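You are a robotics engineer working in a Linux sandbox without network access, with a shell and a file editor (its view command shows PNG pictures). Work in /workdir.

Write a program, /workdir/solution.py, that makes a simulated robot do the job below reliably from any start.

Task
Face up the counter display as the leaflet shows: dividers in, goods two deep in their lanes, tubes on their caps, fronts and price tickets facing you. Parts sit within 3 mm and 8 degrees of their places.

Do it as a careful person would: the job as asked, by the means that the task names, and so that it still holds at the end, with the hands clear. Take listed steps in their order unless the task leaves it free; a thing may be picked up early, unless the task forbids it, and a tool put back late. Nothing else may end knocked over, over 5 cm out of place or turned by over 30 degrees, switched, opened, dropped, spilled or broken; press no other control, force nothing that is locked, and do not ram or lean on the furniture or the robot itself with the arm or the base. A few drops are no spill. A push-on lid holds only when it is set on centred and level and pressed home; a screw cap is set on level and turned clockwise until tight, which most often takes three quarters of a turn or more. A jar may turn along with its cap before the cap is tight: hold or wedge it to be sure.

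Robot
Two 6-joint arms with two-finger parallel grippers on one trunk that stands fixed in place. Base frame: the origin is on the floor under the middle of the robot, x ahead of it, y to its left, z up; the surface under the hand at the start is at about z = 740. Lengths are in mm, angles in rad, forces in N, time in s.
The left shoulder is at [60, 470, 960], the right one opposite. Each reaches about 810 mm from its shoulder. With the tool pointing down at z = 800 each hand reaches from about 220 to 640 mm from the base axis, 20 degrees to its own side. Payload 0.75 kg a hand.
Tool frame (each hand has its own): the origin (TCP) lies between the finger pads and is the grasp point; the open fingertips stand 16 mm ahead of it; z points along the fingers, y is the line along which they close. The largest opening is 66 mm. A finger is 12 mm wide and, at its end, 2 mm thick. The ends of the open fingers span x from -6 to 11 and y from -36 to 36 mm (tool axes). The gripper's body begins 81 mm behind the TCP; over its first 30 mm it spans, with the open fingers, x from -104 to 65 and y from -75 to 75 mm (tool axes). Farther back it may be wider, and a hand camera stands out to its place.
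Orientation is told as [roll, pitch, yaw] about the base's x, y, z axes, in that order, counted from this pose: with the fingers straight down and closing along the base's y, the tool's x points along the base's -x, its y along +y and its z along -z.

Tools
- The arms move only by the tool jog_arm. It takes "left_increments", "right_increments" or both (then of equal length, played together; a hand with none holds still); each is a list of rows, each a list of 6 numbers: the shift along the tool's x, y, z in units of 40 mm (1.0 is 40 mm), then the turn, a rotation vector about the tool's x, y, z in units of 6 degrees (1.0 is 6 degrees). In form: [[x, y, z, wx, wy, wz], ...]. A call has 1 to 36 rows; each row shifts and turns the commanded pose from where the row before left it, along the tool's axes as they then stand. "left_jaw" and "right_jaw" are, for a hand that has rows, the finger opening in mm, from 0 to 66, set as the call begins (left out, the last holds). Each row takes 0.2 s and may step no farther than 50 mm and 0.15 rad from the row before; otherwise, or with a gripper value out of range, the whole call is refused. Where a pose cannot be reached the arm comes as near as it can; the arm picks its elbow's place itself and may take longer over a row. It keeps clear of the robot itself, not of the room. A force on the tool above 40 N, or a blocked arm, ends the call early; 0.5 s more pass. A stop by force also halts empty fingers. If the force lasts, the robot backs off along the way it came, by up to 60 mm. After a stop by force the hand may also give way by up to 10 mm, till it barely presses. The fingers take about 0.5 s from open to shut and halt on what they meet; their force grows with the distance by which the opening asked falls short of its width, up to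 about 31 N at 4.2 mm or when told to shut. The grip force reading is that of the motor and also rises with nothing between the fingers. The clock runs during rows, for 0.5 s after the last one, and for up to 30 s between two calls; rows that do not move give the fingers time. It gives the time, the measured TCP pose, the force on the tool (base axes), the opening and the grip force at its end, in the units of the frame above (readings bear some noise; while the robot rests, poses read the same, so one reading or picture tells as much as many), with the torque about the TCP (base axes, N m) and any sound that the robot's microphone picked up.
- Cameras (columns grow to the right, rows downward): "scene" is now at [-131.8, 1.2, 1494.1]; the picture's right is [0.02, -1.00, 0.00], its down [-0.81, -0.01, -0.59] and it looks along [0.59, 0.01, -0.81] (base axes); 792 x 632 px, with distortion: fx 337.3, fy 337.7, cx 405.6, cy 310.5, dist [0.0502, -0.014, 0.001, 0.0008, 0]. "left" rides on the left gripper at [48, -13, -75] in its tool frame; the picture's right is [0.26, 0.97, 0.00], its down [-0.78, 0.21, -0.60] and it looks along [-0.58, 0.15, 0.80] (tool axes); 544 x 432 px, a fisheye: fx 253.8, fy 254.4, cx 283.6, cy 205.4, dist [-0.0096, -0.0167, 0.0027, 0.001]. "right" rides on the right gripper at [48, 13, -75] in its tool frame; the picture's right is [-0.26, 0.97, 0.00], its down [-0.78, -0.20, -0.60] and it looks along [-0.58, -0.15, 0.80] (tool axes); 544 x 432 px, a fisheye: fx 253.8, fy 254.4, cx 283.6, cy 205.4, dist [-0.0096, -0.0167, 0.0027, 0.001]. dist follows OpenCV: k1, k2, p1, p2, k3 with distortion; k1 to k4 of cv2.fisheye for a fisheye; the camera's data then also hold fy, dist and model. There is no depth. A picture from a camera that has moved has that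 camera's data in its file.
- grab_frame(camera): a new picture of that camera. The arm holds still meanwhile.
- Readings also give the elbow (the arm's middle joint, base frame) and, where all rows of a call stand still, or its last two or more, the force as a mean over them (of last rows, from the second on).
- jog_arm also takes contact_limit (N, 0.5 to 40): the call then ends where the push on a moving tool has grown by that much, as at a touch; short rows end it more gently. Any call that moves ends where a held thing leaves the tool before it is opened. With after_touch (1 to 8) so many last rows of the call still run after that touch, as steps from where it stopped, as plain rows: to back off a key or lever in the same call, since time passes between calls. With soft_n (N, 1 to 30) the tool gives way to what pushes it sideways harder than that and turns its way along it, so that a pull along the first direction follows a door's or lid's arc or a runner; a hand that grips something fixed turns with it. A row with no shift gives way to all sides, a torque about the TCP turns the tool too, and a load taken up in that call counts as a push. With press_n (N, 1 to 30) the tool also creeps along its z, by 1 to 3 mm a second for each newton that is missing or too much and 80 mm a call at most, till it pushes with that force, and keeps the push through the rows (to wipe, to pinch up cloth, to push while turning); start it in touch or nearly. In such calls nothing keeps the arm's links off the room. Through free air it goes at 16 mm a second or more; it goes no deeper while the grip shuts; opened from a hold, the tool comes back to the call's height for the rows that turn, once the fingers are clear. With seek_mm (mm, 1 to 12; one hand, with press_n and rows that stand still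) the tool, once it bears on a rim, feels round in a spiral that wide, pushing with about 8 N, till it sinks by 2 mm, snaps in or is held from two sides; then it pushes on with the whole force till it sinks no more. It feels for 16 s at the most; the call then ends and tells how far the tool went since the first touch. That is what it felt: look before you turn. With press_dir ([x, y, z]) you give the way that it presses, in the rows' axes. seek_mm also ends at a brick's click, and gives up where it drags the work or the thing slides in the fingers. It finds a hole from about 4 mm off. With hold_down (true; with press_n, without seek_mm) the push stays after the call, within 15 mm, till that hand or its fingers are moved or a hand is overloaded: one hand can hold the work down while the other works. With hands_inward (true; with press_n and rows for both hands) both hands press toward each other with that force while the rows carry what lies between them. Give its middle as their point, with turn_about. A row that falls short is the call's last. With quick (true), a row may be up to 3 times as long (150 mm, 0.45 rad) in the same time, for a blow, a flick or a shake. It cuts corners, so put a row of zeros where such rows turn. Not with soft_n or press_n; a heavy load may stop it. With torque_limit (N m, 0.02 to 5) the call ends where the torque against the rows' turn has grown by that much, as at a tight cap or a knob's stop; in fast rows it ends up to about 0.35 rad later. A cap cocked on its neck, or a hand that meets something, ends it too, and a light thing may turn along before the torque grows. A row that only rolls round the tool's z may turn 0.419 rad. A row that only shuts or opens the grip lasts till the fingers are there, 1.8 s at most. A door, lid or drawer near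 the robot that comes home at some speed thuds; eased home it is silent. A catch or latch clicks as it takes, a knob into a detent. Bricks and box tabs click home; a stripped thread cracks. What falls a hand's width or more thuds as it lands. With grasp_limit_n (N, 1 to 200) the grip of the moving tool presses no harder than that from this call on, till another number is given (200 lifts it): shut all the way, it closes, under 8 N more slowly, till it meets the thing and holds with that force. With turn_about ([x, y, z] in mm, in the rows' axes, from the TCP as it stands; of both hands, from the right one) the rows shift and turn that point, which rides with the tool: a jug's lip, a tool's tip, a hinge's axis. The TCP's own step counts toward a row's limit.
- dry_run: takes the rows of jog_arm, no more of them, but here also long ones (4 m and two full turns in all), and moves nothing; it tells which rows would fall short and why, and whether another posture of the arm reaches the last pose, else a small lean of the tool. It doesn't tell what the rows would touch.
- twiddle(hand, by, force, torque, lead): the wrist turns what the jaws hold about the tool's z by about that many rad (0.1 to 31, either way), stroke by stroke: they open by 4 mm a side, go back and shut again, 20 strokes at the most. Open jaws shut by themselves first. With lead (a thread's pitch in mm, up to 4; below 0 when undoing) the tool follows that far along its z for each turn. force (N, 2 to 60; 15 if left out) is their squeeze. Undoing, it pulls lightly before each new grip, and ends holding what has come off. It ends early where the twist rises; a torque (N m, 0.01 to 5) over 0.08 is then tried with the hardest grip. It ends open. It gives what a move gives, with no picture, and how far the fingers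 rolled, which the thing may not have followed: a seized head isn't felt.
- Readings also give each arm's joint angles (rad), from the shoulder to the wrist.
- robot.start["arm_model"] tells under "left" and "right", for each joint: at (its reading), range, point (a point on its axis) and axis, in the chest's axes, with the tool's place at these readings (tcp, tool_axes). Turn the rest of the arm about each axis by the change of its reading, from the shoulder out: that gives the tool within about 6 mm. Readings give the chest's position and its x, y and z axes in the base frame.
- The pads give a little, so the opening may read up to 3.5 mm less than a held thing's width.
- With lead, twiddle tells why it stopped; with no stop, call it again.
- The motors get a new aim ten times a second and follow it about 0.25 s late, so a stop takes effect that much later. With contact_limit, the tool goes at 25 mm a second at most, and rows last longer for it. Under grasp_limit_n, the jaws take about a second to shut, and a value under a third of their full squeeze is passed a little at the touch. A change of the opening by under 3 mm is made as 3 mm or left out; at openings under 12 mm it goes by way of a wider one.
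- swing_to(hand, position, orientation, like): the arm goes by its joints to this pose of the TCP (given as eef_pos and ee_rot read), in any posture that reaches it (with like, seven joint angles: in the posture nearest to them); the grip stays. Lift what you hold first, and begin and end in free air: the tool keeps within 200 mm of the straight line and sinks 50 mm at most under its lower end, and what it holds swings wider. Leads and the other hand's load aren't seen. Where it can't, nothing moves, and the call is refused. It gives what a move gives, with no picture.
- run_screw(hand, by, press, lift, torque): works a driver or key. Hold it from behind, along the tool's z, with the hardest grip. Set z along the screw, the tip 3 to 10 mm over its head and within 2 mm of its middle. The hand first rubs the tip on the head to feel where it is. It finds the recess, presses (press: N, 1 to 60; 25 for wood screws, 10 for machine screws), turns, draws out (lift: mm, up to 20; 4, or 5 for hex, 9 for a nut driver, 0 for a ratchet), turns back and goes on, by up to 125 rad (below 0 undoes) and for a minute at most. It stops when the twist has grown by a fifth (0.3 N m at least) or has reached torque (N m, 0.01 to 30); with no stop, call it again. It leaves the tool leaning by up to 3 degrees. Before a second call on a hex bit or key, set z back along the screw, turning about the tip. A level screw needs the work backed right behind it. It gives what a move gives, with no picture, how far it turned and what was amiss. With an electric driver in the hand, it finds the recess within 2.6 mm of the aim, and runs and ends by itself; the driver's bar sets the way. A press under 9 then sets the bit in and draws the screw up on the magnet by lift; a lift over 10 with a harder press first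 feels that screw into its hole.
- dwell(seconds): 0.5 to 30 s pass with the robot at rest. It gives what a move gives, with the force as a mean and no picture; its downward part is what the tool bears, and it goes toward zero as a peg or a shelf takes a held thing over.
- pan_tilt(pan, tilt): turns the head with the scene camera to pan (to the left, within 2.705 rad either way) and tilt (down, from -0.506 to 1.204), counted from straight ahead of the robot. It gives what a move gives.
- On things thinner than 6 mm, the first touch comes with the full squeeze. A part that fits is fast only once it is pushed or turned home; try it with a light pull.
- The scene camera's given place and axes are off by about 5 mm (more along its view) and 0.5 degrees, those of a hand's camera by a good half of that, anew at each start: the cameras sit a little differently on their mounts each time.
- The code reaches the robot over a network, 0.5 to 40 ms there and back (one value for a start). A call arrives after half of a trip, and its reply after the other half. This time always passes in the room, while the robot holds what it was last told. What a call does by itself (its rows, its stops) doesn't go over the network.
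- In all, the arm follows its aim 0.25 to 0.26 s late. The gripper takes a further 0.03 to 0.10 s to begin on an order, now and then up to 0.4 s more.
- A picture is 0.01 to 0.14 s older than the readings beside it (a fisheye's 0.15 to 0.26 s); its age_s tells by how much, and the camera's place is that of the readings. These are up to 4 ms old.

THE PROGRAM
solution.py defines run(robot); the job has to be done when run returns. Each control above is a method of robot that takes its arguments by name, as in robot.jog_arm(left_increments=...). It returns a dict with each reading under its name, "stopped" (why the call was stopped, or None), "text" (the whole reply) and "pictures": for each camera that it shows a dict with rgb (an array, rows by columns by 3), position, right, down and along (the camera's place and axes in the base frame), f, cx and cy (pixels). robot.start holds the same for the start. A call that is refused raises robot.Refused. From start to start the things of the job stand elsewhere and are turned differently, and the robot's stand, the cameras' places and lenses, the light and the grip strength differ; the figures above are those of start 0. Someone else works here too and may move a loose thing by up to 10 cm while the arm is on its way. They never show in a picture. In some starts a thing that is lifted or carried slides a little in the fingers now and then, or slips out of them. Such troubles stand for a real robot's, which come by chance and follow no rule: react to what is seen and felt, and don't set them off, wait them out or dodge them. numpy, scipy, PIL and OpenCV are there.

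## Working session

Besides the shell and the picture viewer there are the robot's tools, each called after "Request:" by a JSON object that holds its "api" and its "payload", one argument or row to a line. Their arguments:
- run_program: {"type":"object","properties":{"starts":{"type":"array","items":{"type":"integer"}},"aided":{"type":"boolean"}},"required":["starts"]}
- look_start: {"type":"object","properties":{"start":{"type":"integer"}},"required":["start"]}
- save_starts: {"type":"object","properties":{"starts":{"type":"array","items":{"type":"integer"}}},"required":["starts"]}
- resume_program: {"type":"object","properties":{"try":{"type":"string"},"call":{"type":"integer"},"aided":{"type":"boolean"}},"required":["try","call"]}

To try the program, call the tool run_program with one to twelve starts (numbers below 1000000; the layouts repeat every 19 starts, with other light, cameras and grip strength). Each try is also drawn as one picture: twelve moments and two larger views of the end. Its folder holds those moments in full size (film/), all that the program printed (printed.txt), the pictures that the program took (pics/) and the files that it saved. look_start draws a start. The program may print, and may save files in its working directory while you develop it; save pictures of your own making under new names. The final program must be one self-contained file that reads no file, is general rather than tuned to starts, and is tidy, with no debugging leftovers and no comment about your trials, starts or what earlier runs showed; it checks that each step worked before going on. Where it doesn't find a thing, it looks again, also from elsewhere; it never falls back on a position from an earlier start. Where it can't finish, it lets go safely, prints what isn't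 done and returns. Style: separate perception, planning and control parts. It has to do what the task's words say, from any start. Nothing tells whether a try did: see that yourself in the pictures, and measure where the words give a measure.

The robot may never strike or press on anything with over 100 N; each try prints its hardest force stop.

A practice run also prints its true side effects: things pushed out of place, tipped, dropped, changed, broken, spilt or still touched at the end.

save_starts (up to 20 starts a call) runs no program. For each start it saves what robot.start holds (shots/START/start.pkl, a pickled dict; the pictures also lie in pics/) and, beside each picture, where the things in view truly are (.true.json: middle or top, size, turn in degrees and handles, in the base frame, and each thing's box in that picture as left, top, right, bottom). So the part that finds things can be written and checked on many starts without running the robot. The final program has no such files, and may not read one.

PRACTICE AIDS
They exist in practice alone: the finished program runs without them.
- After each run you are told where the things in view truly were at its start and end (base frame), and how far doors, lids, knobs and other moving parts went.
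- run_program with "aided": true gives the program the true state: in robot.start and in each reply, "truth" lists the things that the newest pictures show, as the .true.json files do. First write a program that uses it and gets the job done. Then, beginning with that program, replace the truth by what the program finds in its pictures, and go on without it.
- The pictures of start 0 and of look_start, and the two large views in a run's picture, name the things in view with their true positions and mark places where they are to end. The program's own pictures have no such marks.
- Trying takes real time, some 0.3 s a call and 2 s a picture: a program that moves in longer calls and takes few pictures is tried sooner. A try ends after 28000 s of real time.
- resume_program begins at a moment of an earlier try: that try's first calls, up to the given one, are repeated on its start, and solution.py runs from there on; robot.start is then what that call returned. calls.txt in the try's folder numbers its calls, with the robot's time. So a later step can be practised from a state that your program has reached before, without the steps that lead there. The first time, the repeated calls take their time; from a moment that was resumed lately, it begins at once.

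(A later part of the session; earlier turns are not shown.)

View /workdir/v/m1.png

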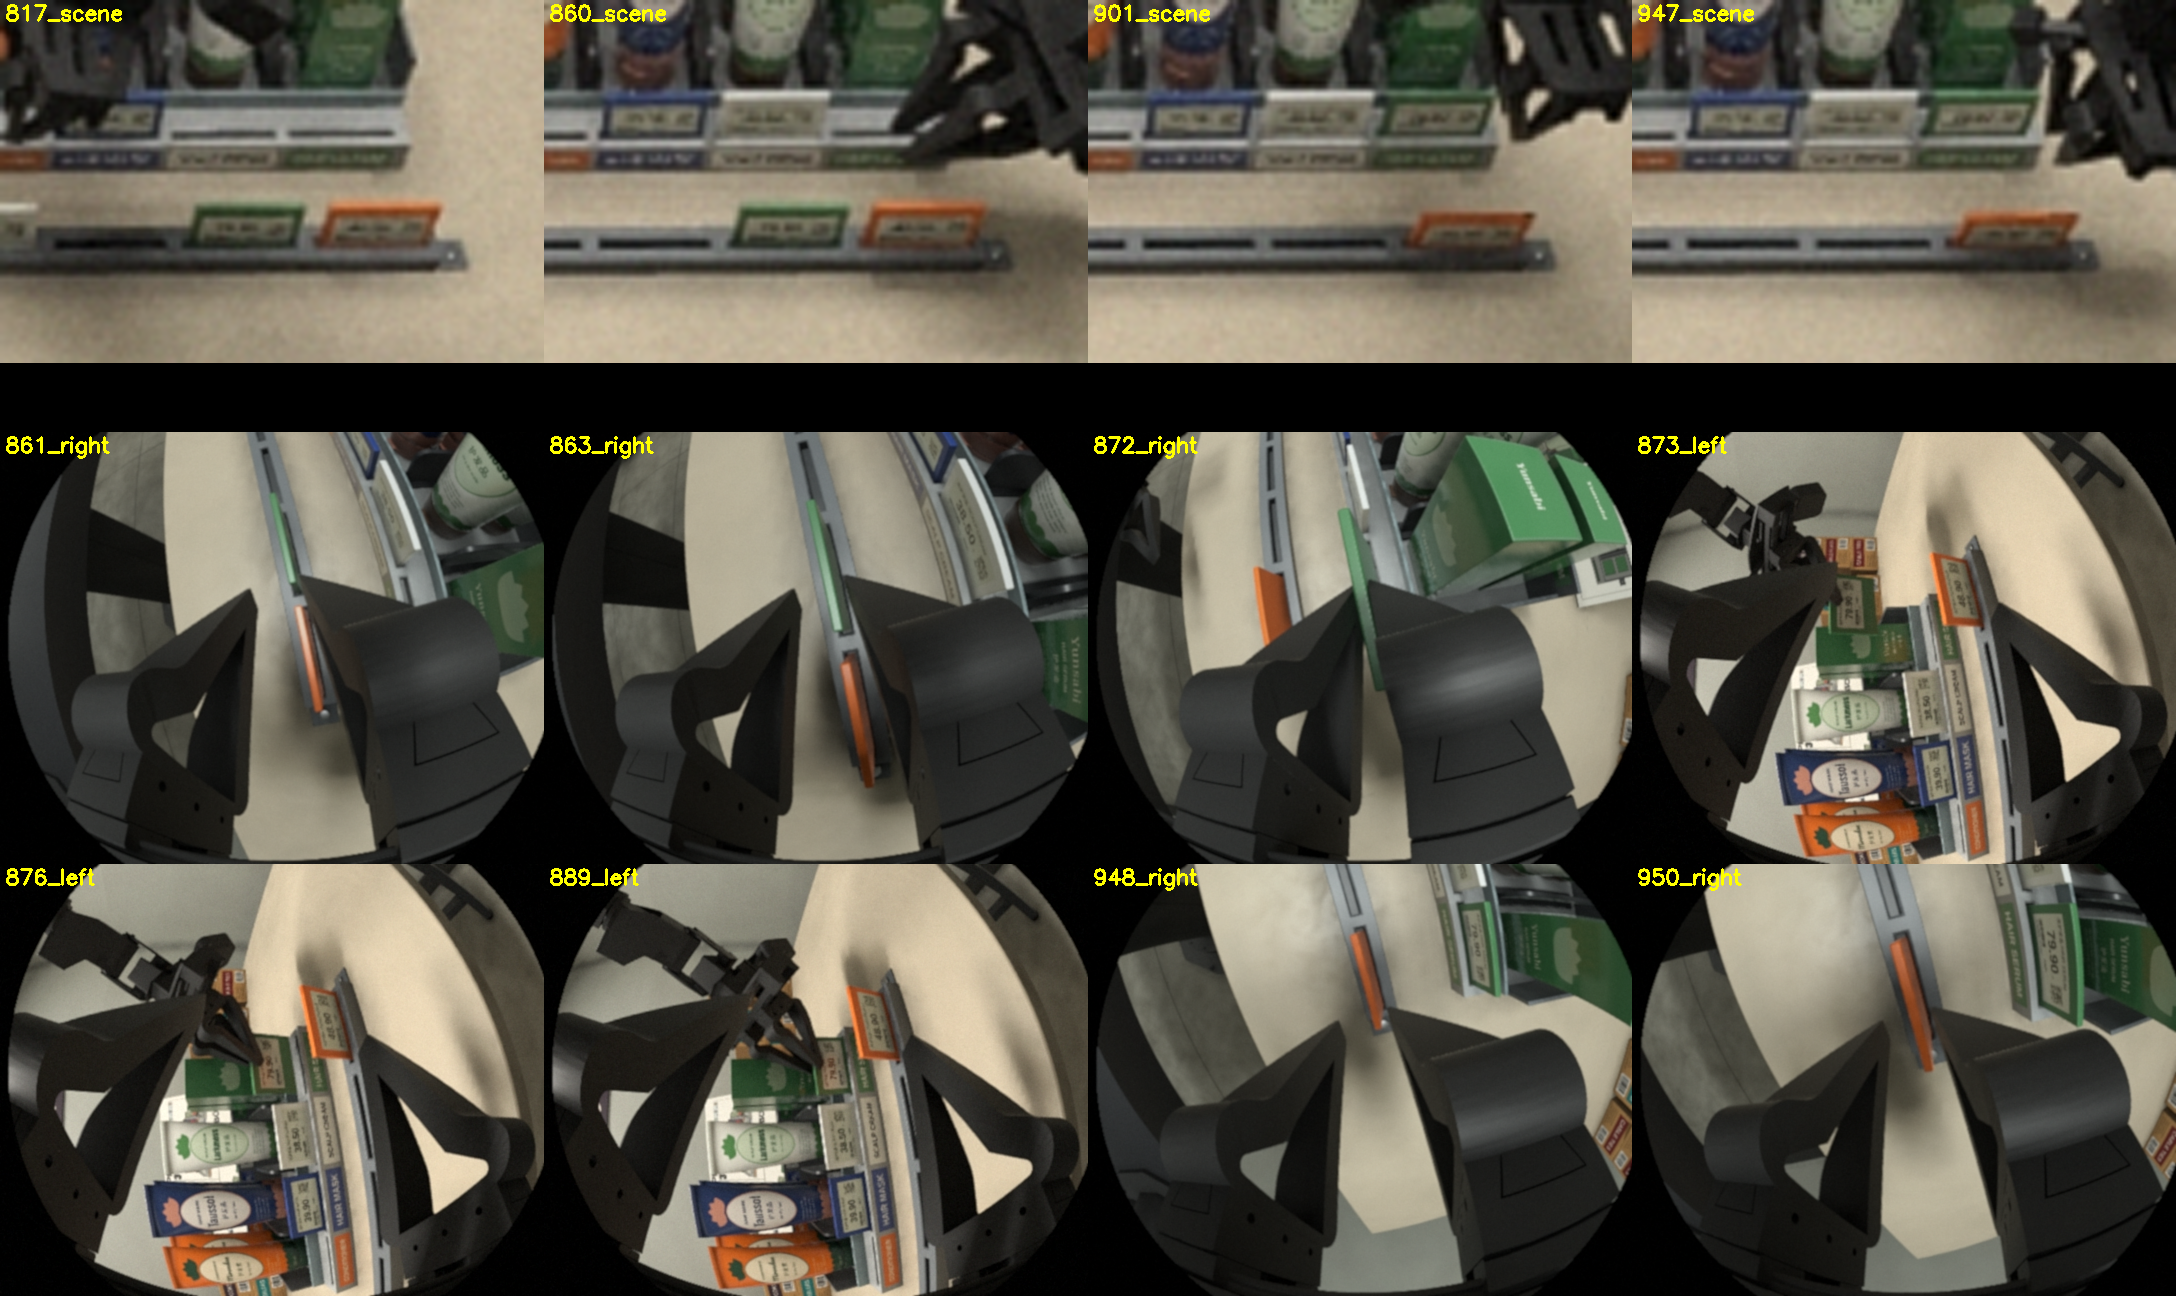

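```bash
cd /workdir; cat src/e_paths.py src/g_arm.py src/c_watch.py
```

```text
# ======================================================================
# Planning: paths
# ======================================================================

@dataclass
class Mover:
    """An arm, its finger gap and what it holds, among obstacles."""
    arm: Kinematics
    bodies: list
    gap: float = WIDE_OPEN
    load: Cloud = None
    in_hand: np.ndarray = None

    def clearance(self, q, limit=30.0):
        """The least room that arm, hand and load have in each of a stack of postures, up to a limit."""
        elbow, wrist, tool, _ = self.arm.links(np.atleast_2d(q))
        shoulder = self.arm.shoulder
        balls = np.stack([shoulder + (elbow - shoulder) * t for t in (0.4, 0.6, 0.8, 1)]
                         + [elbow + (wrist - elbow) * t for t in (0.15, 0.3, 0.45, 0.6, 0.75, 0.88, 1)]
                         + [wrist + 40 * tool[:, :3, 2]], 1)
        least = np.full(len(tool), float(limit))
        for body in self.bodies:
            hull = body.shape.hull
            local = transform(inverse(body.pose), balls)
            at, ball = np.nonzero(np.linalg.norm(local - hull.centre, axis=-1) < hull.radius + ARM_RADII + limit)
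            if len(at):
                np.minimum.at(least, at, hull.distance(local[at, ball]) - ARM_RADII[ball])
        parts = [(hand_cloud(self.arm.hand, round(self.gap)), tool)]
        if self.load is not None:
            parts.append((self.load, tool @ self.in_hand))
        for cloud, poses in parts:
            least = np.minimum(least, cloud.clearance(poses, self.bodies + [ROBOT_BASE], limit))
            apart = np.linalg.norm(transform(poses, cloud.centres)[:, :, None] - balls[:, None, :6], axis=-1)
            least = np.minimum(least, (apart - cloud.radii[:, None] - ARM_RADII[:6]).min((1, 2)) + 15)
        return least

    def tilt(self, q):
        return tilt_of(self.arm.tool(q) @ self.in_hand) if self.load is not None else np.zeros(len(q))

    def passable(self, a, b, room, tilt):
        """Whether the straight way between two postures keeps so much room; less will do near its ends."""
        count = 3 + int(np.abs(b - a) @ [35, 35, 25, 12, 18, 9])
        part = np.linspace(0, 1, count)
        way = a + part[:, None] * (b - a)
        if self.tilt(way).max() > tilt:
            return False
        ends = self.clearance(way[[0, -1]], room) - 2
        needed = np.minimum(room - 2, np.minimum(ends[0] + 40 * part, ends[1] + 40 * (1 - part)))
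        return all(np.all(self.clearance(way[k::4], room) >= needed[k::4]) for k in (2, 0, 1, 3) if k < count)

    def roomiest(self, q, tools):
        """Of some tool poses, the one to which a short straight line leads with good room; None if there is none."""
        options = []
        for tool in tools:
            line = self.arm.line(q, tool)
            if line is not None:
                room = self.clearance(line)
                options.append((min(room.min(), 9) + room.mean() / 4 - 3 * np.abs(line[-1] - q).max(), tool))
        return max(options, key=lambda option: option[0], default=(0, None))[1]

    def waypoints(self, a, b, count, rng):
        """Random postures above the table with the tool turned much as at either end."""
        ends = self.arm.tool(np.array([a, b]))
        mix = rng.random((count, 1))
        places = ends[0, :3, 3] * mix + ends[1, :3, 3] * (1 - mix) + rng.normal(0, 1, (count, 3)) * [90, 90, 0]
        places[:, 2] = rng.uniform(ends[:, 2, 3].min(), 1220, count)
        scale = rng.choice([0.2, 0.8, 2.0], count)
        turns = turn_z(rng.normal(0, scale)) @ turn_y(rng.normal(0, 0.15, count)) @ turn_x(rng.normal(0, 0.15, count))
        q = self.arm.solve(pose(turns @ ends[rng.integers(2, size=count), :3, :3], places)).reshape(-1, 6)
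        raised = np.array([a, b])[rng.integers(2, size=count // 5)]
        raised[:, 1:3] += rng.normal((-0.3, 0.1), 0.2, (len(raised), 2))
        q = np.vstack([q, raised])
        return q[self.arm.slack(q) > 0.03]

    def route(self, a, b, rng):
        """Postures to pass on the way from a to b, ending with b; None if none is found."""
        level = self.tilt(np.array([a, b])).max()
        for count, room, tilt in ((0, 28, 0.4), (100, 28, 0.4), (250, 22, 0.7), (400, 14, 1.2), (600, 13, 1.2)):
            nodes = np.array([a, b])
            if count:
                more = self.waypoints(a, b, count, rng)
                nodes = np.vstack([nodes, more[(self.clearance(more, room) >= room) & (self.tilt(more) < level + tilt)]])
            cost = np.linalg.norm((nodes[:, None] - nodes) * JOINT_WEIGHT, axis=-1)
            cost, passed = cost + 0.15 * cost ** 2 + 0.3, set()
            for _ in range(1 + count // 2):
                total, before = dijkstra(cost, indices=0, return_predecessors=True)
                if np.isinf(total[1]):
                    break
                chain = [1]
                while chain[0]:
                    chain.insert(0, before[chain[0]])
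                for i, j in zip(chain, chain[1:]):
                    if (i, j) not in passed and not self.passable(nodes[i], nodes[j], room, level + tilt):
                        cost[i, j] = cost[j, i] = np.inf
                        break
                    passed.add((i, j))
                else:
                    return nodes[chain[1:]]
        return None


# ======================================================================
# Control: one arm
# ======================================================================

SAG_PER_TORQUE = np.array([0.0, 2.85, 1.55, 11.0, 5.0, 0.0]) * 1e-3
SAG_PER_LOAD = np.array([0.0, 10.0, 8.0, 10.0, 10.0, 0.0]) * 1e-3
PLAY = np.array([3.0, 8.5, 6.0, 3.8, 3.8, 3.6]) * 1e-3
PLAY_PER_TORQUE = np.array([0.0, 1.4, 0.7, 0.0, 0.0, 0.0]) * 1e-3
SCATTER = np.array([0.7, 1.6, 1.8, 1.2, 1.5, 1.2]) * 1e-3
JOINT_SETS = np.array(list(itertools.product((0.0, 1.0), repeat=6))[1:])
MISS_WEIGHT = np.array([1.0, 1.0, 0.3, 22.0, 22.0, 40.0])
SHOULDER = np.eye(6)[1]
LEAST_BEND = 0.068
MOST_STRAIN = 22.0


class Trouble(Exception):
    """A step did not work as planned."""


class FellShort(Trouble):
    """An arm came to rest before the end of its rows, without having met anything."""


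class Slipped(Trouble):
    """What a hand held has left its grip."""


class Stalled(Trouble):
    """An arm cannot raise what it holds."""


def off_straight(last, aims):
    """The aims, changed so that the wrist keeps off its straight posture or steps across it in one row."""
    def bent(aim, angle):
        return np.r_[aim[:4], np.copysign(max(abs(angle), LEAST_BEND), angle), aim[5]]

    for aim in aims:
        if aim[4] * last[4] < 0:
            middle = last + (aim - last) * last[4] / (last[4] - aim[4])
            yield from (bent(middle, np.copysign(0, end[4])) for end in (last, aim))
        last = bent(aim, aim[4])
        yield last


class Arm:
    """Moves one arm through true postures, leading its motors by their errors, sag and friction."""

    def __init__(self, robot, sense):
        self.robot, self.sense = robot, sense
        self.hand, self.model = sense.name, sense.model
        self.drift, self.aim = np.zeros(6), None
        self.read(robot.start)

    @property
    def q(self):
        return self.sense.q

    @property
    def pose(self):
        return self.sense.body.pose

    def read(self, reply):
        turned = Rotation.from_euler("xyz", reply[f"{self.hand}_ee_rot"]).as_matrix()
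        self.reading = pose(turned @ TOOL_DOWN, reply[f"{self.hand}_eef_pos"])
        self.gap = float(reply[f"{self.hand}_finger_gap"])
        q = np.delete(np.array(reply[f"{self.hand}_joint angles"], float), 2)
        weight = np.array([1, 1, 1, 120, 120, 120])[:, None]
        slope = self.model.jacobian(q) * weight
        miss = difference(self.reading, self.model.tool(q)) * weight[:, 0]
        self.sense.motors = q + np.linalg.solve(slope.T @ slope + 3000 * np.eye(6), slope.T @ miss)
        self.sense.body.shape = hand_shape(round(self.gap))
        self.sense.update()
        if reply.get("stopped"):
            self.aim = None
            raise (Slipped if "left the tool" in reply["stopped"] else Trouble)(f"the {self.hand} arm was stopped: {reply['stopped']}")
        if "out of reach" in reply["text"]:
            self.aim = None
            raise FellShort(f"the {self.hand} arm did not get there")

    def sag(self, q):
        """How far the joints rest beyond their aim in the middle of their play."""
        own, loaded = self.model.torques(q), self.model.torques(q, self.sense.payload)
        return SAG_PER_TORQUE * own + SAG_PER_LOAD * (loaded - own) + self.drift

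    def play(self, q):
        """How far an aim may stray either way before friction lets the joint follow."""
        return PLAY + PLAY_PER_TORQUE * np.abs(self.model.torques(q, self.sense.payload))

    def rest(self):
        """The present aim; after a stop it is set anew where the motors are."""
        if self.aim is None:
            with suppress(Trouble):
                self.swing(self.sense.motors - self.sag(self.sense.motors))
        return self.sense.motors if self.aim is None else self.aim

    def strain(self):
        """How far the tool is held above the height at which its aim would leave it in free air."""
        motors = self.sense.motors
        return (self.model.tool(motors) - self.model.tool(self.rest() + self.sag(motors)))[2, 3]

    def jog(self, aims, **options):
        """Send motor aims as rows of tool increments, and give the arm time to settle."""
        rows, self.aim = [], self.rest()
        for aim in off_straight(self.aim, aims + 2 * aims[-1:]):
            for count in itertools.count(1):
                poses = self.model.tool(np.linspace(self.aim, aim, count + 1))
                steps = inverse(poses[:-1]) @ poses[1:]
                steps = np.c_[steps[:, :3, 3], turn_vector(steps[:, :3, :3])]
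                if np.all(np.linalg.norm(steps.reshape(-1, 2, 3), axis=2) < (48, 0.145)):
                    break
            rows += (steps / np.repeat([40, 6 * DEG], 3)).tolist()
            self.aim = aim
        for first in range(0, len(rows), 36):
            self.read(self.robot.jog_arm(**{f"{self.hand}_increments": rows[first:first + 36]}, **options))

    def swing(self, aim):
        goal = self.model.tool(aim)
        try:
            reply = self.robot.swing_to(
                hand=self.hand, position=goal[:3, 3].tolist(), like=np.insert(aim, 2, 0).tolist(),
                orientation=Rotation.from_matrix(goal[:3, :3] @ TOOL_DOWN).as_euler("xyz").tolist())
        except self.robot.Refused as refusal:
            raise Trouble(f"the {self.hand} arm cannot go there: {refusal}") from None
        self.aim = aim
        self.read(reply)

    def follow(self, postures):
        """Pass through postures, one a row, and rest in the middle of the joints' play."""
        rest = self.rest()
        offset = rest - self.sense.motors + self.sag(self.sense.motors)
        start, aims, way = self.sense.motors, [], np.zeros(6)
        last = start.copy()
        for q in map(self.sense.motors_for, postures):
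            moves = np.abs(q - last) > 8e-4
            way[moves], last[moves] = np.sign(q - last)[moves], q[moves]
            middle = q - self.sag(q) + offset * np.exp(-np.linalg.norm(q - start) / 0.06)
            if not aims:
                aims.append(rest + way * self.play(q))
            aims.append(middle + way * self.play(q))
        self.jog(aims + [aims[-1], middle])
        return np.abs(way) * (self.sense.motors - q)

    def slide(self, *poses, step=8.0):
        """Move the tool along straight lines through poses."""
        path = [self.q]
        for goal in poses:
            line = self.model.line(path[-1], goal, step)
            if line is None:
                raise Trouble(f"the {self.hand} arm cannot follow a straight line there")
            path += list(line)
        self.follow(path[1:])

    def travel(self, postures):
        """Go straight from posture to posture."""
        for goal in postures:
            start = self.q
            tools = self.model.tool(np.linspace(start, goal, 20))
            steps = inverse(tools[:-1]) @ tools[1:]
            count = 2 + int(max(np.linalg.norm(steps[:, :3, 3], axis=1).sum() / 35,
                                np.linalg.norm(turn_vector(steps[:, :3, :3]), axis=1).sum() / 0.11,
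                                np.abs(goal - start).max() / 0.15))
            part = np.arange(1, count + 1) / count
            miss = self.follow(start + (part - np.sin(2 * np.pi * part) / 20)[:, None] * (goal - start))
            self.drift += 0.08 * np.clip(miss, -0.02, 0.02)

    def miss(self, goal, point, height=0.0):
        """How far a point of the tool is from where the goal pose has it, and what each joint does to that.

        With a height, the point is to hover that high, such that the shoulder alone would lower it there.
        """
        at = transform(self.pose, point)
        slope = self.model.jacobian(self.q, at)
        miss, mix = np.r_[transform(goal, point) - at, difference(goal, self.pose)[3:]], np.eye(6)
        if height:
            mix[:, 2] = -slope[:, 1] / slope[2, 1]
            mix[2, 2] = 1
        mix *= MISS_WEIGHT[:, None]
        return mix @ miss + height * MISS_WEIGHT * np.eye(6)[2], mix @ slope

    def trim(self, goal, point, within, height=0.0, tries=8):
        """Edge toward a goal, each time with the few joints that promise to end nearest."""
        for _ in range(tries):
            miss, slope = self.miss(goal, point, height)
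            if np.linalg.norm(miss) < within:
                break
            slopes = slope * JOINT_SETS[:, None, :]
            steps = np.linalg.solve(np.swapaxes(slopes, 1, 2) @ slopes + 300 * np.eye(6), (miss @ slopes)[..., None])[..., 0]
            left = np.sum((steps @ slope.T - miss) ** 2, 1) + np.sum((slopes * SCATTER) ** 2, (1, 2))
            step = 0.85 * steps[np.argmin(left)]
            middle = self.rest() + step
            self.jog([middle + 0.85 * np.sign(step) * self.play(self.q)] * 2 + [middle])
            if self.strain() > MOST_STRAIN:
                self.aim = None
                raise Trouble(f"the {self.hand} hand is held up by something")

    def lower(self, distance, point):
        """Lower a point of the tool, or raise it, with the shoulder alone."""
        step = -distance / self.model.jacobian(self.q, transform(self.pose, point))[2, 1] * SHOULDER
        start, lead = self.rest(), np.sign(step) * self.play(self.q)
        self.jog(list(np.linspace(start, start + step, 2 + int(abs(distance) / 3)) + lead) + [start + step + lead, start + step])

    def set_jaw(self, gap):
        self.jog([self.rest()] * 2, **{f"{self.hand}_jaw": float(gap)})

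    def open(self, gap=WIDE_OPEN):
        if self.gap < gap - 2:
            self.set_jaw(gap)


# ======================================================================
# Perception: searching a picture by colour
# ======================================================================

SURPRISE, MOTLEY = 9.0, 3.5


def tints(colours):
    """Brightness and a hue vector, such that shade changes mostly the first."""
    opponent = (colours @ OPPONENT.T).astype(np.float32)
    return np.concatenate([np.log(opponent[..., :1] + 30), opponent[..., 1:] / (opponent[..., :1] + 50)], -1)


def mismatch(seen, expected):
    """How unlike two tints are, in squared tolerances; a hue may be much paler or deeper than expected."""
    strength = np.hypot(expected[..., 1], expected[..., 2]) + 1e-6
    off = seen - expected
    along = (off[..., 1] * expected[..., 1] + off[..., 2] * expected[..., 2]) / strength
    across = (off[..., 1] * expected[..., 2] - off[..., 2] * expected[..., 1]) / strength
    return (off[..., 0] / 0.2) ** 2 + (along / (0.025 + 0.3 * strength)) ** 2 + (across / (0.022 + 0.08 * strength)) ** 2


def most_surprise(shape):
    return MOTLEY if shape.motley else SURPRISE


@dataclass
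class Sighting:
    """The best pose of a shape for each way of turning it, and how much of the picture each would explain."""
    poses: np.ndarray
    gains: np.ndarray
    quality: float
    share: float

    @property
    def pose(self):
        return self.poses.reshape(-1, 4, 4)[np.argmax(self.gains)]


class Search:
    """A picture read against the bodies that are known, to find what else it shows."""

    def __init__(self, view):
        self.view, self.layers = view, {}
        self.grid = view.grid(2) - 0.5
        self.bodies = self.depth = self.surprise = None

    @cached_property
    def seen(self):
        return tints(self.view.rgb * self.view.gain)

    @cached_property
    def rays(self):
        return self.view.rays(self.grid.reshape(-1, 2))

    @cached_property
    def inside(self):
        return self.view.shows(self.view.grid(1), 2)

    def layer(self, body):
        key = body, body.pose.tobytes()
        if key not in self.layers:
            eye, rotation = self.view.pose[:3, 3], body.pose[:3, :3]
            depth, paint, normal = body.shape.cast((eye - body.pose[:3, 3]) @ rotation, self.rays @ rotation)
            hit = np.flatnonzero(np.isfinite(depth))
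            self.layers[key] = hit, depth[hit], lit(paint[hit], normal[hit] @ rotation[2])
        return self.layers[key]

    def against(self, bodies):
        """Note how far away these bodies are at each pixel, and how badly they explain its colour."""
        self.bodies, count = bodies, len(self.rays)
        depth, colour, most = np.full(count, 1e4), np.tile(WALL_COLOUR, (count, 1)), np.full(count, MOTLEY)
        for body in bodies:
            hit, far, paint = self.layer(body)
            nearer = far < depth[hit]
            hit = hit[nearer]
            depth[hit], colour[hit], most[hit] = far[nearer], paint[nearer], most_surprise(body.shape)

        def image(values, method):
            small = values.reshape(*self.grid.shape[:2], -1).astype(np.float32)
            return cv2.resize(small, self.inside.shape[::-1], interpolation=method)
        self.depth = image(depth, cv2.INTER_NEAREST) * self.inside
        self.surprise = np.minimum(mismatch(self.seen, tints(image(colour, cv2.INTER_LINEAR))), image(most, cv2.INTER_NEAREST))
        return self

    def lookup(self, points):
        """The pixels of points, and whether they are in plain view."""
        column, row = np.moveaxis(np.clip(np.rint(self.view.pixels(points)), 0, np.array(self.inside.shape[::-1]) - 1).astype(int), -1, 0)
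        return (row, column), self.depth[row, column] > np.linalg.norm(points - self.view.pose[:3, 3], axis=-1) - 12

    def score(self, shape, poses, count):
        """For each pose: how much better the picture is explained with the shape there, and its area in view, and in all."""
        points, normals, paint, area = shape.swatches
        points, normals = transform(poses, points[:count]), normals[:count] @ np.swapaxes(poses[..., :3, :3], -1, -2)
        weight = np.maximum(np.sum(normals * unit(self.view.pose[:3, 3] - points), -1), 0) * area / points.shape[-2]
        at, shown = self.lookup(points)
        gain = self.surprise[at] - np.minimum(mismatch(self.seen[at], tints(lit(paint[:count], normals[..., 2]))), most_surprise(shape))
        return np.sum(weight * shown * gain, -1), np.sum(weight * shown, -1), np.sum(weight, -1)

    def locate(self, shape, spots, ways, step):
        """Where a shape fits best, given spots on a grid of that step and the ways in which it may rest on a spot."""
        turned = ways.reshape(-1, 4, 4)
        for trials, count, keep in ((turned[::min(1 + len(turned) // 12, 3)], 80, 25), (turned, 200, 1)):
            gains = np.array([self.score(shape, shifted(trial, spots), count)[0] for trial in trials])
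            spots = spots[np.argsort(-gains.max(0))[:keep]] if keep > 1 else spots[gains.argmax(1)]
        poses = shifted(turned, spots)
        for size in (0.6 * step, 0.3 * step, 0.15 * step):
            poses = shifted(poses[:, None], corners((-size, 0, size), (-size, 0, size), (0,)))
            poses = poses[np.arange(len(poses)), self.score(shape, poses, 700)[0].argmax(1)]
        gains, shown, whole = self.score(shape, poses, 2500)
        best = np.argmax(gains)
        return Sighting(poses.reshape(ways.shape), gains.reshape(ways.shape[:-2]), gains[best] / max(shown[best], 1), shown[best] / whole[best])
```

```bash
cd /workdir; cat src/b_models.py; cat dev/lib.py; cat dev/spy.py; cat dev/rs.py | head -60
```

```text
# ======================================================================
# Models: the robot
# ======================================================================

TABLE_Z = 740.0
IMAGE_CIRCLE = 274
WALL_COLOUR = np.array([150.0, 152.0, 148.0])
TABLE_COLOUR = (205, 195, 178)
BLACK = (62, 62, 60)
WIDE_OPEN = 66.0
SIDES = {"left": -1.0, "right": 1.0}


def finger_solids(gap):
    tip = [(7.9, 0, 16), (-1.8, 0, 16), (7.9, 1.9, 16), (-1.8, 1.9, 16),
           (19.6, 5.5, -39.5), (19.7, 23.9, -39.5), (-26.9, 6.6, -57), (-26.9, 24, -57)]
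    knuckle = [(x, y, z) for y in (6.5, 27) for x, z in
               [(19, -37), (27, -41), (31, -49), (30, -56), (24, -62), (-22, -60), (-22, -52)]]
    carriage = corners((-22.5, 22), (7, 27), (-73, -57))
    return [Solid((np.array(points) + [0, gap / 2, 0]) * [1, side, 1], BLACK, points is tip)
            for side in (1, -1) for points in (tip, knuckle, carriage)]


@lru_cache(None)
def hand_shape(gap):
    """What a hand's own camera sees of it, in the tool frame."""
    return Shape(finger_solids(gap) + [block((-16, 16), (-75, 75), (-99, -72), BLACK, False)])


def gripper_parts(hand):
    """The corners of all that lies behind the fingers: rail, bracket, camera and motor."""
    return [np.vstack([corners((-17, 17), (-76, 76), (-99, -73)), corners((-36, 32), (-25, 25), (-101, -82))]),
            [(x, y, z) for y in (-24, 24) for x, z in [(-95, -91), (-113, -122), (-80, -139), (-35, -110), (-35, -132)]],
            corners((30, 66), SIDES[hand] * np.array([1, 25]), (-94, -71)), corners((-36, 22), (-20, 20), (-147, -99))]


@lru_cache(None)
def hand_cloud(hand, gap):
    """The whole gripper, in the tool frame."""
    fingers = [solid.surface(4 if solid.tracked else 9) for solid in finger_solids(gap)]
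    return Cloud(np.vstack(fingers + [Solid(part).surface(11) for part in gripper_parts(hand)]))


ROBOT_BASE = Body(Shape([block(*spans, BLACK, False) for spans in [
    ((-300, 188), (-620, 620), (600, 838)), ((-220, -40), (-90, 90), (838, 1600)),
    ((-40, 135), (-545, -395), (838, 1000)), ((-40, 135), (395, 545), (838, 1000))]], motley=True), pose())

UPPER_ARM, FOREARM, WRIST_TO_TOOL = 305.9, 300.0, 199.7
ELBOW_BEND = np.arctan2(60, 300)
JOINT_LOW = np.array([-2.0, -1.6, ELBOW_BEND + 0.22, -2.95, -1.73, -2.95])
JOINT_HIGH = np.array([2.0, 1.21, 2.85, 2.95, 1.9, 2.95])
JOINT_WEIGHT = np.array([1.5, 1.5, 1.0, 0.4, 0.6, 0.35])
ARM_RADII = np.array([45, 45, 45, 45, 38, 36, 36, 38, 42, 42, 42, 36])


class Kinematics:
    """One arm's geometry. Every method takes single joint vectors or stacks of them."""

    def __init__(self, hand):
        self.hand, self.side = hand, SIDES[hand]
        self.shoulder = np.array([60.0, -470.0 * self.side, 960.0])

    def links(self, q):
        """The elbow, the wrist, the tool pose and the six joint axes."""
        q = np.asarray(q, float)
        waist = turn_z(self.side * q[..., 0])
        elbow = self.shoulder + (waist @ turn_y(q[..., 1] + ELBOW_BEND))[..., 2] * UPPER_ARM
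        forearm = waist @ turn_y(q[..., 1] + q[..., 2]) @ turn_z(self.side * q[..., 3])
        wrist = elbow + forearm[..., 2] * FOREARM
        tool = forearm @ turn_y(q[..., 4]) @ turn_z(self.side * q[..., 5])
        axes = np.stack([self.side * waist[..., 2], waist[..., 1], waist[..., 1],
                         self.side * forearm[..., 2], forearm[..., 1], self.side * tool[..., 2]], -2)
        return elbow, wrist, pose(tool, wrist + tool[..., 2] * WRIST_TO_TOOL), axes

    def tool(self, q):
        return self.links(q)[2]

    def body(self, q):
        """A rough model of the arm in one posture, up to its fingers."""
        elbow, wrist, tool, _ = self.links(q)
        girth = 34 * np.vstack([corners(*[(-1, 1)] * 3), 1.7 * np.eye(3), -1.7 * np.eye(3)])
        joints = self.shoulder, elbow, wrist, wrist + 30 * tool[:3, 2]
        parts = [np.vstack([a + girth, b + girth]) for a, b in zip(joints, joints[1:])]
        parts += [transform(tool, part) for part in gripper_parts(self.hand)]
        return Body(Shape([Solid(points, BLACK, False) for points in parts], motley=True), pose())

    def jacobian(self, q, point=None):
        """Shift of a point on the tool, and turn of the tool, for each joint (6 x 6)."""
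        elbow, wrist, tool, axes = self.links(q)
        origins = np.array([self.shoulder, self.shoulder, elbow, wrist, wrist, wrist])
        return np.vstack([np.cross(axes, (tool[:3, 3] if point is None else point) - origins).T, axes.T])

    def torques(self, q, payload=0.0):
        """What the arm's weight and a payload in kg put on each joint, in N m."""
        elbow, wrist, tool, axes = self.links(q)
        origins = np.stack(np.broadcast_arrays(self.shoulder, self.shoulder, elbow, wrist, wrist, wrist), -2)
        masses = [(0.8, 0.3 * self.shoulder + 0.7 * elbow, 2), (0.74, 0.43 * elbow + 0.57 * wrist, 3),
                  (0.96, wrist + 85 * tool[..., :3, 2], 6), (payload, tool[..., :3, 3], 6)]
        return sum(-9.81e-3 * kg * np.cross(axes, at[..., None, :] - origins)[..., 2] * (np.arange(6) < joints)
                   for kg, at, joints in masses)

    def solve(self, poses):
        """Joint angles for tool poses, one set for each way of bending the wrist; NaN beyond reach."""
        reach = poses[..., :3, 3] - poses[..., :3, 2] * WRIST_TO_TOOL - self.shoulder
        cosine = (np.sum(reach ** 2, -1) - UPPER_ARM ** 2 - FOREARM ** 2) / (2 * UPPER_ARM * FOREARM)
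        bend = np.arccos(np.clip(cosine, -1, 1))
        azimuth = np.arctan2(reach[..., 1], reach[..., 0])
        lean = (np.arctan2(np.hypot(reach[..., 0], reach[..., 1]), reach[..., 2])
                - np.arctan2(FOREARM * np.sin(bend), UPPER_ARM + FOREARM * np.cos(bend)))
        w = np.swapaxes(turn_z(azimuth) @ turn_y(lean + bend), -1, -2) @ poses[..., :3, :3]
        q = np.stack([np.stack([self.side * azimuth, lean - ELBOW_BEND, bend + ELBOW_BEND,
                                self.side * np.arctan2(way * w[..., 1, 2], way * w[..., 0, 2]),
                                way * np.arccos(np.clip(w[..., 2, 2], -1, 1)),
                                self.side * np.arctan2(way * w[..., 2, 1], -way * w[..., 2, 0])], -1)
                      for way in (1, -1)], -2)
        return np.where(np.abs(cosine)[..., None, None] < 1, q, np.nan)

    @staticmethod
    def slack(q):
        """The distance from the nearest joint limit; negative if beyond it or out of reach."""
        return np.nan_to_num(np.minimum(q - JOINT_LOW, JOINT_HIGH - q).min(-1), nan=-1.0)

    def track(self, poses, q):
        """Joint angles along a row of poses, going on from q; None if the arm cannot follow."""
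        path = []
        for options in self.solve(np.asarray(poses)):
            jump = np.abs(options - q).max(1)
            if not np.min(jump) < 0.7 or self.slack(options[np.argmin(jump)]) < 0:
                return None
            q = options[np.argmin(jump)]
            path.append(q)

    def line(self, q, goal, step=8.0):
        """Joint angles along the straight way of the tool from posture q to a goal pose."""
        start = self.tool(q)
        way = difference(goal, start)
        count = 1 + int(max(np.linalg.norm(way[:3]), 200 * np.linalg.norm(way[3:])) / step)
        return self.track(between(start, goal, count), q)
import glob, pickle, json, time, os
for _f in sorted(glob.glob('/workdir/src/*.py')): exec(compile(open(_f).read(), _f, 'exec'))
np.set_printoptions(precision=2, suppress=True, linewidth=170)
def load(run):
    run=glob.glob(f'/workdir/runs/{run:03d}_*')[0] if isinstance(run,int) else run if run[0]=='/' else '/workdir/runs/'+run
    L=pickle.load(open(run+'/log.pkl','rb'))
    if os.path.exists(run+'/pics.bin'):
        mm=np.memmap(run+'/pics.bin',np.uint8,'r')
        for e in L['log']:
            for p in e.get('reply',{}).get('pictures',{}).values(): at,sh=p['rgb']; p['rgb']=mm[at:at+np.prod(sh)].reshape(sh)
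    return L
def tile(ims,name,n=3):
    ims=list(ims)
    while len(ims)%n: ims.append(np.zeros_like(ims[0]))
    cv2.imwrite('/workdir/v/'+name,np.vstack([np.hstack(ims[i:i+n]) for i in range(0,len(ims),n)]))
def overlay(view,sets,scale=2):
    im=cv2.resize(np.clip(view.rgb[:,:,::-1]*view.gain[::-1],0,255).astype(np.uint8),None,fx=scale,fy=scale,interpolation=cv2.INTER_CUBIC)
    for e in sets:
        px=view.pixels(transform(e.body.pose,e.points))
        for i,p in enumerate(px):
            c=(0,255,255)
            if e.found is not None:
                r=abs((p-e.found[i])@e.normals[i]); c=(0,220,0) if r<1.2*e.noise[i] and e.weight[i]>.3 else (0,0,255) if e.weight[i]>.3 else (255,0,255)
            cv2.circle(im,tuple(np.rint(((p+.5)*scale-.5)*8).astype(int)),8,c,-1,cv2.LINE_AA,3)
    return im
def show(view,tracked,bodies,scale=2,reach=2):
    sets=[expected_edges(view,b,bodies) for b in tracked]
    for e in sets: match_edges(view,e,reach*e.noise)
    return overlay(view,sets,scale)
def read_pose(r,h): return pose(Rotation.from_euler('xyz',r[h+'_ee_rot']).as_matrix()@TOOL_DOWN,r[h+'_eef_pos'])
def upright(view,at,fov=60,size=(260,400),im=None):
    eye=view.pose[:3,3]; z=unit(np.array(at)-eye); x=unit(np.cross(z,UP)); y=np.cross(z,x); f=size[1]/2/np.tan(fov*DEG/2)
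    u,v=np.meshgrid(np.arange(size[0])-size[0]/2,np.arange(size[1])-size[1]/2)
    px=view.pixels(eye+u[...,None]*x+v[...,None]*y+f*z)
    return np.clip(view.sample(px)[:,:,::-1],0,255).astype(np.uint8).copy()
fm=lambda v,k=1:' '.join('%6.1f'%(x*k) for x in v)
exec(open('/workdir/dev/truth.py').read())
def replay(L,call):
    n=[n for n in L['notes'] if n['kind']=='pic' and n['call']==call][0]
    v=View(L['log'][call-1]['reply']['pictures'][n['hand']]); v.pose=n['camera']; v.gain=n['gain']
    B=[Body(DISPLAY,n['display'])]+[Body(KINDS[k].shape,p) for k,p,m in n['things'] if not m]
    al=B+[Body(TABLE,n['display'])]+([Body(hand_shape(round(n['gap'])),n['tool'])] if n['hand']!='scene' else [])
    for h,(q,g) in n.get('arms',{}).items():
        if h!=n['hand']: al=[Kinematics(h).body(q),Body(hand_shape(round(g)),Kinematics(h).tool(q))]+al
    return v,B,al
def pics(run,calls,n=3,scale=1,name='a.png',dots=True):
    L=load(run); ims=[]
    for c in calls:
        v,B,al=replay(L,c); im=show(v,B if dots else [],al,scale); im=cv2.resize(im,(int(544*scale),int(432*scale))); cv2.putText(im,str(c),(4,22),0,.7,(0,255,255),2); ims.append(im)
    tile(ims,name,n)
def calls(run,a,b):
    L=load(run)
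    for i in range(a,b+1):
        e=L['log'][i-1]; r=e.get('reply',{}); h=e['kw'].get('hand') or e['kw'].get('camera') or [k for k in e['kw'] if 'incr' in k][0].split('_')[0]
        if e['name']=='grab_frame': print(i,'pic'); continue
        if not r: print(i,e); continue
        print(i,e['name'][:5],h[0],len(e['kw'].get(h+'_increments',[])),e['kw'].get(h+'_jaw',''),'pos',fm(r[h+'_eef_pos']),'rot',fm(r[h+'_ee_rot'],57.3),'F',fm(r[h+'_force']),'gap',r[h+'_finger_gap'],r[h+'_grasp_force'],r['stopped'] or '',r.get('sound',''))
def truth_at(L,call):
    tr=[]
    for e in L['log'][:call][::-1]:
        if 'reply' in e and e['name']=='grab_frame': return e['reply']['truth']
def single(L,call,name,near,spread=3,fix=None):
    v,B,al=replay(L,call); D=B[0]; b=min([b for b in B if b.shape is KINDS[name].shape],key=lambda b:np.linalg.norm((inverse(D.pose)@b.pose)[:2,3]-near[:2]))
    c0=v.pose; b0=D.pose@standing(*near); hand=al[-1]; m=inverse(c0)@hand.pose
    if fix: fix(B)
    def place(x): v.pose=nudged(c0,x[:6]); hand.local=v.pose@m; b.local=nudged(b0,x[6:])
    f=align([(v,[D,b],al)],place,np.diag(np.r_[1.5,1.5,1.5,.005,.005,.005,RESTING*spread]**2),0,(2,1,.4,0,0))
    return f,v,b,D,al
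def plot(series,size=(320,260),title=''):
    im=np.full((size[1],size[0],3),255,np.uint8); P=np.vstack([np.c_[x,y] for x,y in series]); lo,hi=P.min(0),P.max(0); sp=np.maximum(hi-lo,1e-6); lo=lo-.08*sp; sp=sp*1.16
    to=lambda p:np.rint(np.c_[(p[:,0]-lo[0])/sp[0]*size[0],size[1]-(p[:,1]-lo[1])/sp[1]*size[1]]).astype(np.int32)
    for k in (0,1):
        st=10**np.floor(np.log10(sp[k]/3)); st*=[1,2,5][int(np.searchsorted([2,5],sp[k]/3/st))]
        for v in np.arange(np.ceil(lo[k]/st),(lo[k]+sp[k])/st)*st:
            p=np.array([lo,lo+sp]); p[:,k]=v; a,b=to(p); cv2.line(im,tuple(a),tuple(b),(220,220,220)); cv2.putText(im,'%g'%round(v,4),(int(a[0])+1,int(a[1])-2),0,.35,(90,90,90))
    for (x,y),c in zip(series,[(200,0,0),(0,0,220),(0,150,0),(0,140,220),(160,0,160),(0,0,0)]*5):
        p=to(np.c_[x,y]); cv2.polylines(im,[p],False,c,1,cv2.LINE_AA)
        for q in p: cv2.circle(im,tuple(q),2,c,-1)
    cv2.putText(im,title,(60,14),0,.5,(0,0,0)); cv2.rectangle(im,(0,0),size,(0,0,0)); return im
def frames(s):
    L=load(glob.glob('/workdir/runs/01[45]_start%d'%s)[0]); return L,[(e['kw']['camera'],e['reply']) for e in L['log'] if e['name']=='grab_frame']
def events(run,thr=3):
    """truth changes of things that are far from both hands"""
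    L=load('/workdir/runs/'+run); prev={}; tcp={h:np.array(L['start'][h+'_eef_pos']) for h in SIDES}; gap={h:66 for h in SIDES}; jaw=dict(gap); last=[]
    known=[dict(t) for t in L['start']['truth']]
    for i,e in enumerate(L['log'],1):
        r=e.get('reply',{})
        for h in SIDES:
            if h+'_eef_pos' in r: tcp[h]=np.array(r[h+'_eef_pos'])
            jaw[h]=e['kw'].get(h+'_jaw',jaw[h])
        if r.get('sound'): print(i,'SOUND',r['sound'])
        todo=[]; free=list(known)
        for t in r.get('truth',[]):
            m=[k for k in free if k['name']==t['name'] and np.linalg.norm(np.subtract(k['centre'],t['centre']))<thr and abs(k['tilt']-t['tilt'])<4 and abs(wrap(k['yaw']-t['yaw'],360))<5]
            if m: free=[k for k in free if k is not m[0]]
            else: todo.append(t)
        for t in todo:
            m=[k for k in free if k['name']==t['name']]
            if not m: known.append(dict(t)); continue
            k=min(m,key=lambda k:np.linalg.norm(np.subtract(k['centre'],t['centre']))-1e3*k.get('held',0))
            held=any(jaw[h]==0 and np.linalg.norm(tcp[h]-t['centre'])<115 for h in SIDES)
            if not held and not k.get('held'): print(i,e['name'][:4],t['name'],k['centre'],k['yaw'],k['tilt'],'->',t['centre'],t['yaw'],t['tilt'],'| tcp',*[np.round(tcp[h]) for h in SIDES])
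            k.update(t); k['held']=held
    return L
def full(L,n):
    v,B,al=replay(L,n['call']); lf=[t for t in L['start'].get('truth',[])+[t for e in L['log'][:60] for t in e.get('reply',{}).get('truth',[])] if t['name']=='leaflet']
    return v,B,al+[Body(CARTONS,n['display']),ROBOT_BASE]+[Body(LEAFLET,true_pose(t)) for t in lf[:1]]
def scene_at(L,call):
    n=[n for n in L['notes'] if n['kind']=='pic' and n['call']<=call][-1]; v,B,al=full(L,n)
    sc=Scene(); sc.display.local=n['display']; sc.backdrop+=[a for a in al if a.shape is LEAFLET]
    for t,(k,p,m) in zip(sc.things,n['things']):
        t.local=p; t.missing=m; t.confirmed=True
        for pl in PLACES:
            if pl.kind is t.kind and np.linalg.norm(sc.where(pl)[:3,3]-p[:3,3])<8: t.place=pl
    for h in sc.hands: h.motors=n['arms'][h.name][0]; h.update()
    return sc


import time, traceback, builtins, resource
SPY = open('spy.txt', 'w')
MOST_CALLS = 1700
class Budget(BaseException): pass
def print(*a, loud=False):
    builtins.print(*a, file=SPY, flush=True)
    if loud or not str(a[0]).startswith(('  ', 'HOP')): builtins.print(*[str(x)[:700 if str(a[0]) == 'CRASH' else 150] for x in a])
def fm(v, k=1): return ' '.join('%.1f' % (x * k) for x in v)
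def last(robot): return next((e['reply'] for e in robot.log[::-1] if 't' in e.get('reply', {})), robot.start)
def short(b): return ''.join(w[0] for w in b.kind.name.split()) if isinstance(b, Thing) else 'D'
def describe(sc, hop):
    g = hop.grasp.pose; z = g[:3, 2]; goal = inverse(sc.display.pose) @ hop.target.pose
    return '%-18s %s -> %-16s (%4.0f %4.0f %4.0f) %s h%3.0f tilt %2.0f az %3.0f lift %.0f tw %.0f lean %.0f cost %.1f' % (hop.thing.kind.name, np.round(hop.thing.pose[:2, 3]), hop.place.name if hop.place else 'spot', *goal[:2, 3], yaw_of(goal) / DEG, hop.source.arm.hand[0], g[2, 3], np.arccos(-z[2]) / DEG, np.arctan2(-g[0, 1], g[1, 1]) / DEG % 180, hop.source.lift, hop.source.twist / DEG, tilt_of(goal) / DEG, hop.cost)
def truth_of(robot, scene, thing):
    """true foot (display frame), yaw, tilt"""
    if 'truth' not in robot.start: return None
    b = [t for t in robot.start['truth'] if t['name'] == 'blue price ticket'][0]['centre']; origin = np.array([b[0], 50 * round((b[1] - 42.5) / 50), 740])
    truth = next((e['reply']['truth'] for e in robot.log[::-1] if e['name'] == 'grab_frame' and 'truth' in e.get('reply', {})), [])
    mine = transform(inverse(scene.display.pose), thing.centre); tr = [t for t in truth if t['name'] == thing.kind.name]
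    if not tr: return None
    t = min(tr, key=lambda t: np.linalg.norm(t['centre'] - origin - mine)); yaw = (t['yaw'] + 90) * DEG
    return t['centre'] - origin + 1.4 * thing.kind.round * np.array([np.cos(yaw), np.sin(yaw), 0]), yaw, t['tilt']
def truth_error(robot, scene, thing):
    t = truth_of(robot, scene, thing)
    if t is None: return ''
    local = inverse(scene.display.pose) @ thing.pose
    return 'err %s yaw %.1f tilt %s/%.1f' % (fm(transform(local, thing.shape.centre) - t[0]), wrap(yaw_of(local) - t[1], thing.kind.period) / DEG, t[2], tilt_of(thing.pose) / DEG)
def placed_text(robot, scene, thing):
    off = inverse(scene.where(thing.place)) @ thing.pose; t = truth_of(robot, scene, thing)
    text = 'believed %s %.0f/%.0f' % (fm(off[:3, 3]), wrap(yaw_of(off), thing.kind.period) / DEG, tilt_of(off) / DEG)
    if t: text += ' true %s %.0f/%s' % (fm(t[0] - transform(thing.place.local, thing.shape.centre)), wrap(t[1], thing.kind.period) / DEG, t[2])
    return text
def spy(robot, job):
    rig, scene = job.rig, job.scene; look = rig.finder.look; state = dict(focus=None, troubles=0, hops=0)
    def watched(sense, view, *a, **k):
        if len(robot.log) > MOST_CALLS: raise Budget
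        t0 = time.time(); before = sense.body.pose; was = [(t.missing, t.centre, t.pose) for t in scene.things]; seen = look(sense, view, *a, **k); d = difference(sense.body.pose, before); f = state['focus']
        robot.note(kind='pic', hand=sense.name, camera=view.pose, gain=view.gain, tool=sense.body.pose, gap=rig.arms[sense.name].gap if sense.name in SIDES else 0, arms={a.hand: (a.q, a.gap) for a in rig.arms.values()}, display=scene.display.pose, things=[(t.kind.name, t.pose, t.missing) for t in scene.things], seen={scene.things.index(b) if b in scene.things else -1: v for b, v in seen.items()})
        extra = ''
        if f is not None and sense.name != 'scene':
            extra = truth_error(robot, scene, f) + ' at %s' % fm((inverse(scene.display.pose) @ f.pose)[:3, 3])
            if f.carrier is not None:
                g = state['grasp']; e = difference(f.local, inverse(g.pose)); extra += ' in hand %s|%s' % (fm(transform(f.local, g.pose[:3, 3])), fm(e[3:], 1 / DEG))
        for t, (m, c, p) in zip(scene.things, was):
            if not m and np.linalg.norm(difference(p, t.pose)[3:]) > .5: extra += ' [%s TURN %.0f]' % (short(t), np.linalg.norm(difference(p, t.pose)[3:]) / DEG)
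            if t.missing != m and (len(robot.log) > 30 or t.missing): extra += ' [%s %s]' % (short(t), 'LOST' if t.missing else 'found')
            elif not m and np.linalg.norm(t.centre - c) > 5: extra += ' [%s JUMP %.0f]' % (short(t), np.linalg.norm(t.centre - c))
        print('  #%d %s d %.1f/%.1f [%s] %s %.1fs' % (len(robot.log), sense.name[0], np.linalg.norm(d[:3]), np.linalg.norm(d[3:]) / DEG, ' '.join('%s%s%.0f' % ('*' if b is f else '', short(b), 100 * v) for b, v in seen.items() if b is f or v < .5 or b is scene.display), extra, time.time() - t0))
        return seen
    rig.finder.look = watched
    run, pick, touch, check = Carry.run, Carry.pick, Carry.touch_down, Job.check
    def my_run(c):
        state.update(focus=c.thing, grasp=c.hop.grasp, hops=state['hops'] + 1)
        print('HOP #%d t=%.0f' % (len(robot.log), last(robot)['t']), describe(scene, c.hop)); robot.note(kind='hop', text=describe(scene, c.hop))
        try: run(c)
        except Trouble as e:
            print('  TROUBLE #%d' % len(robot.log), e); state['troubles'] += 1
            if state['troubles'] > 10: raise Budget
            raise
        finally: state['focus'] = None; robot.save()
        if c.thing.place: print('  PLACED', placed_text(robot, scene, c.thing))
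        elif c.hop.place: print('  DIVERTED')
    def my_pick(c):
        pick(c); print('  holds: gap %.1f (width %.1f) grip %.1f' % (c.arm.gap, c.hop.grasp.width, last(robot)[c.arm.hand + '_grasp_force']))
    def my_touch(c):
        n, p = len(robot.log), c.pressure(); touch(c); print('  touch: pressure %.1f -> %.1f in %d, height %.1f off %s' % (p, c.pressure(), len(robot.log) - n, c.height(), fm(c.thing.pose[:2, 3] - c.goal.pose[:2, 3])))
    post = rig.post_watcher
    def my_post(arm, thing, visit):
        t0 = time.time(); w = post(arm, thing, visit)
        if w is None: print('  NO WATCHER')
        else:
            e = (w.body.pose @ w.mount)[:3, 3] - transform(visit.pose, thing.shape.centre)
            print('  watcher far %.0f az %.0f elev %.0f across %.2f' % (np.linalg.norm(e), np.arctan2(-e[1], -e[0]) / DEG, np.arcsin(unit(e)[2]) / DEG, abs(unit(e) @ visit.arm.tool(visit.postures[GRIP])[:3, 1])))
        return w
    rig.post_watcher = my_post
    def my_check(j, step):
        ok = check(j, step); print('  CHECK step', step, ok)
        for t in sorted([t for t in scene.things if t.place and (t.place.step == step or step == 4)], key=lambda t: PLACES.index(t.place)): print('   ', t.place.name, placed_text(robot, scene, t))
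        return ok
    Carry.run, Carry.pick, Carry.touch_down, Job.check = my_run, my_pick, my_touch, my_check
    return state
_run, _init = run, Job.__init__
def run(robot):
    robot = Recorder(robot); t0 = time.time(); states = []
    def init(job, r): _init(job, r); states.append(spy(robot, job))
    Job.__init__ = init
    try: _run(robot)
    except Budget: print('BUDGET')
    except Exception: print('CRASH', traceback.format_exc()[-700:])
    finally:
        print('END calls %d hops %d t %.0f real %.0f cpu %.0f MB %d' % (len(robot.log), states[0]['hops'], last(robot)['t'], time.time() - t0, time.process_time(), resource.getrusage(0).ru_maxrss >> 10)); robot.save()
exec(open('lib.py').read())
L=load(7); ims=[]
for c in (40,63,115,60,110,137):
    v,B,al=replay(L,c); D=B[0].pose; eye=transform(inverse(D),v.pose[:3,3]); print(c,eye)
    u,w=np.meshgrid(np.linspace(170,-170,1360),np.linspace(120,60,240))
    P=transform(D,np.stack([w,u,0*u+29.7],-1).reshape(-1,3)).reshape(240,1360,3)
    ims.append(np.clip(v.sample(v.pixels(P))[:,:,::-1],0,255).astype(np.uint8))
tile(ims,'a.png',1)
```

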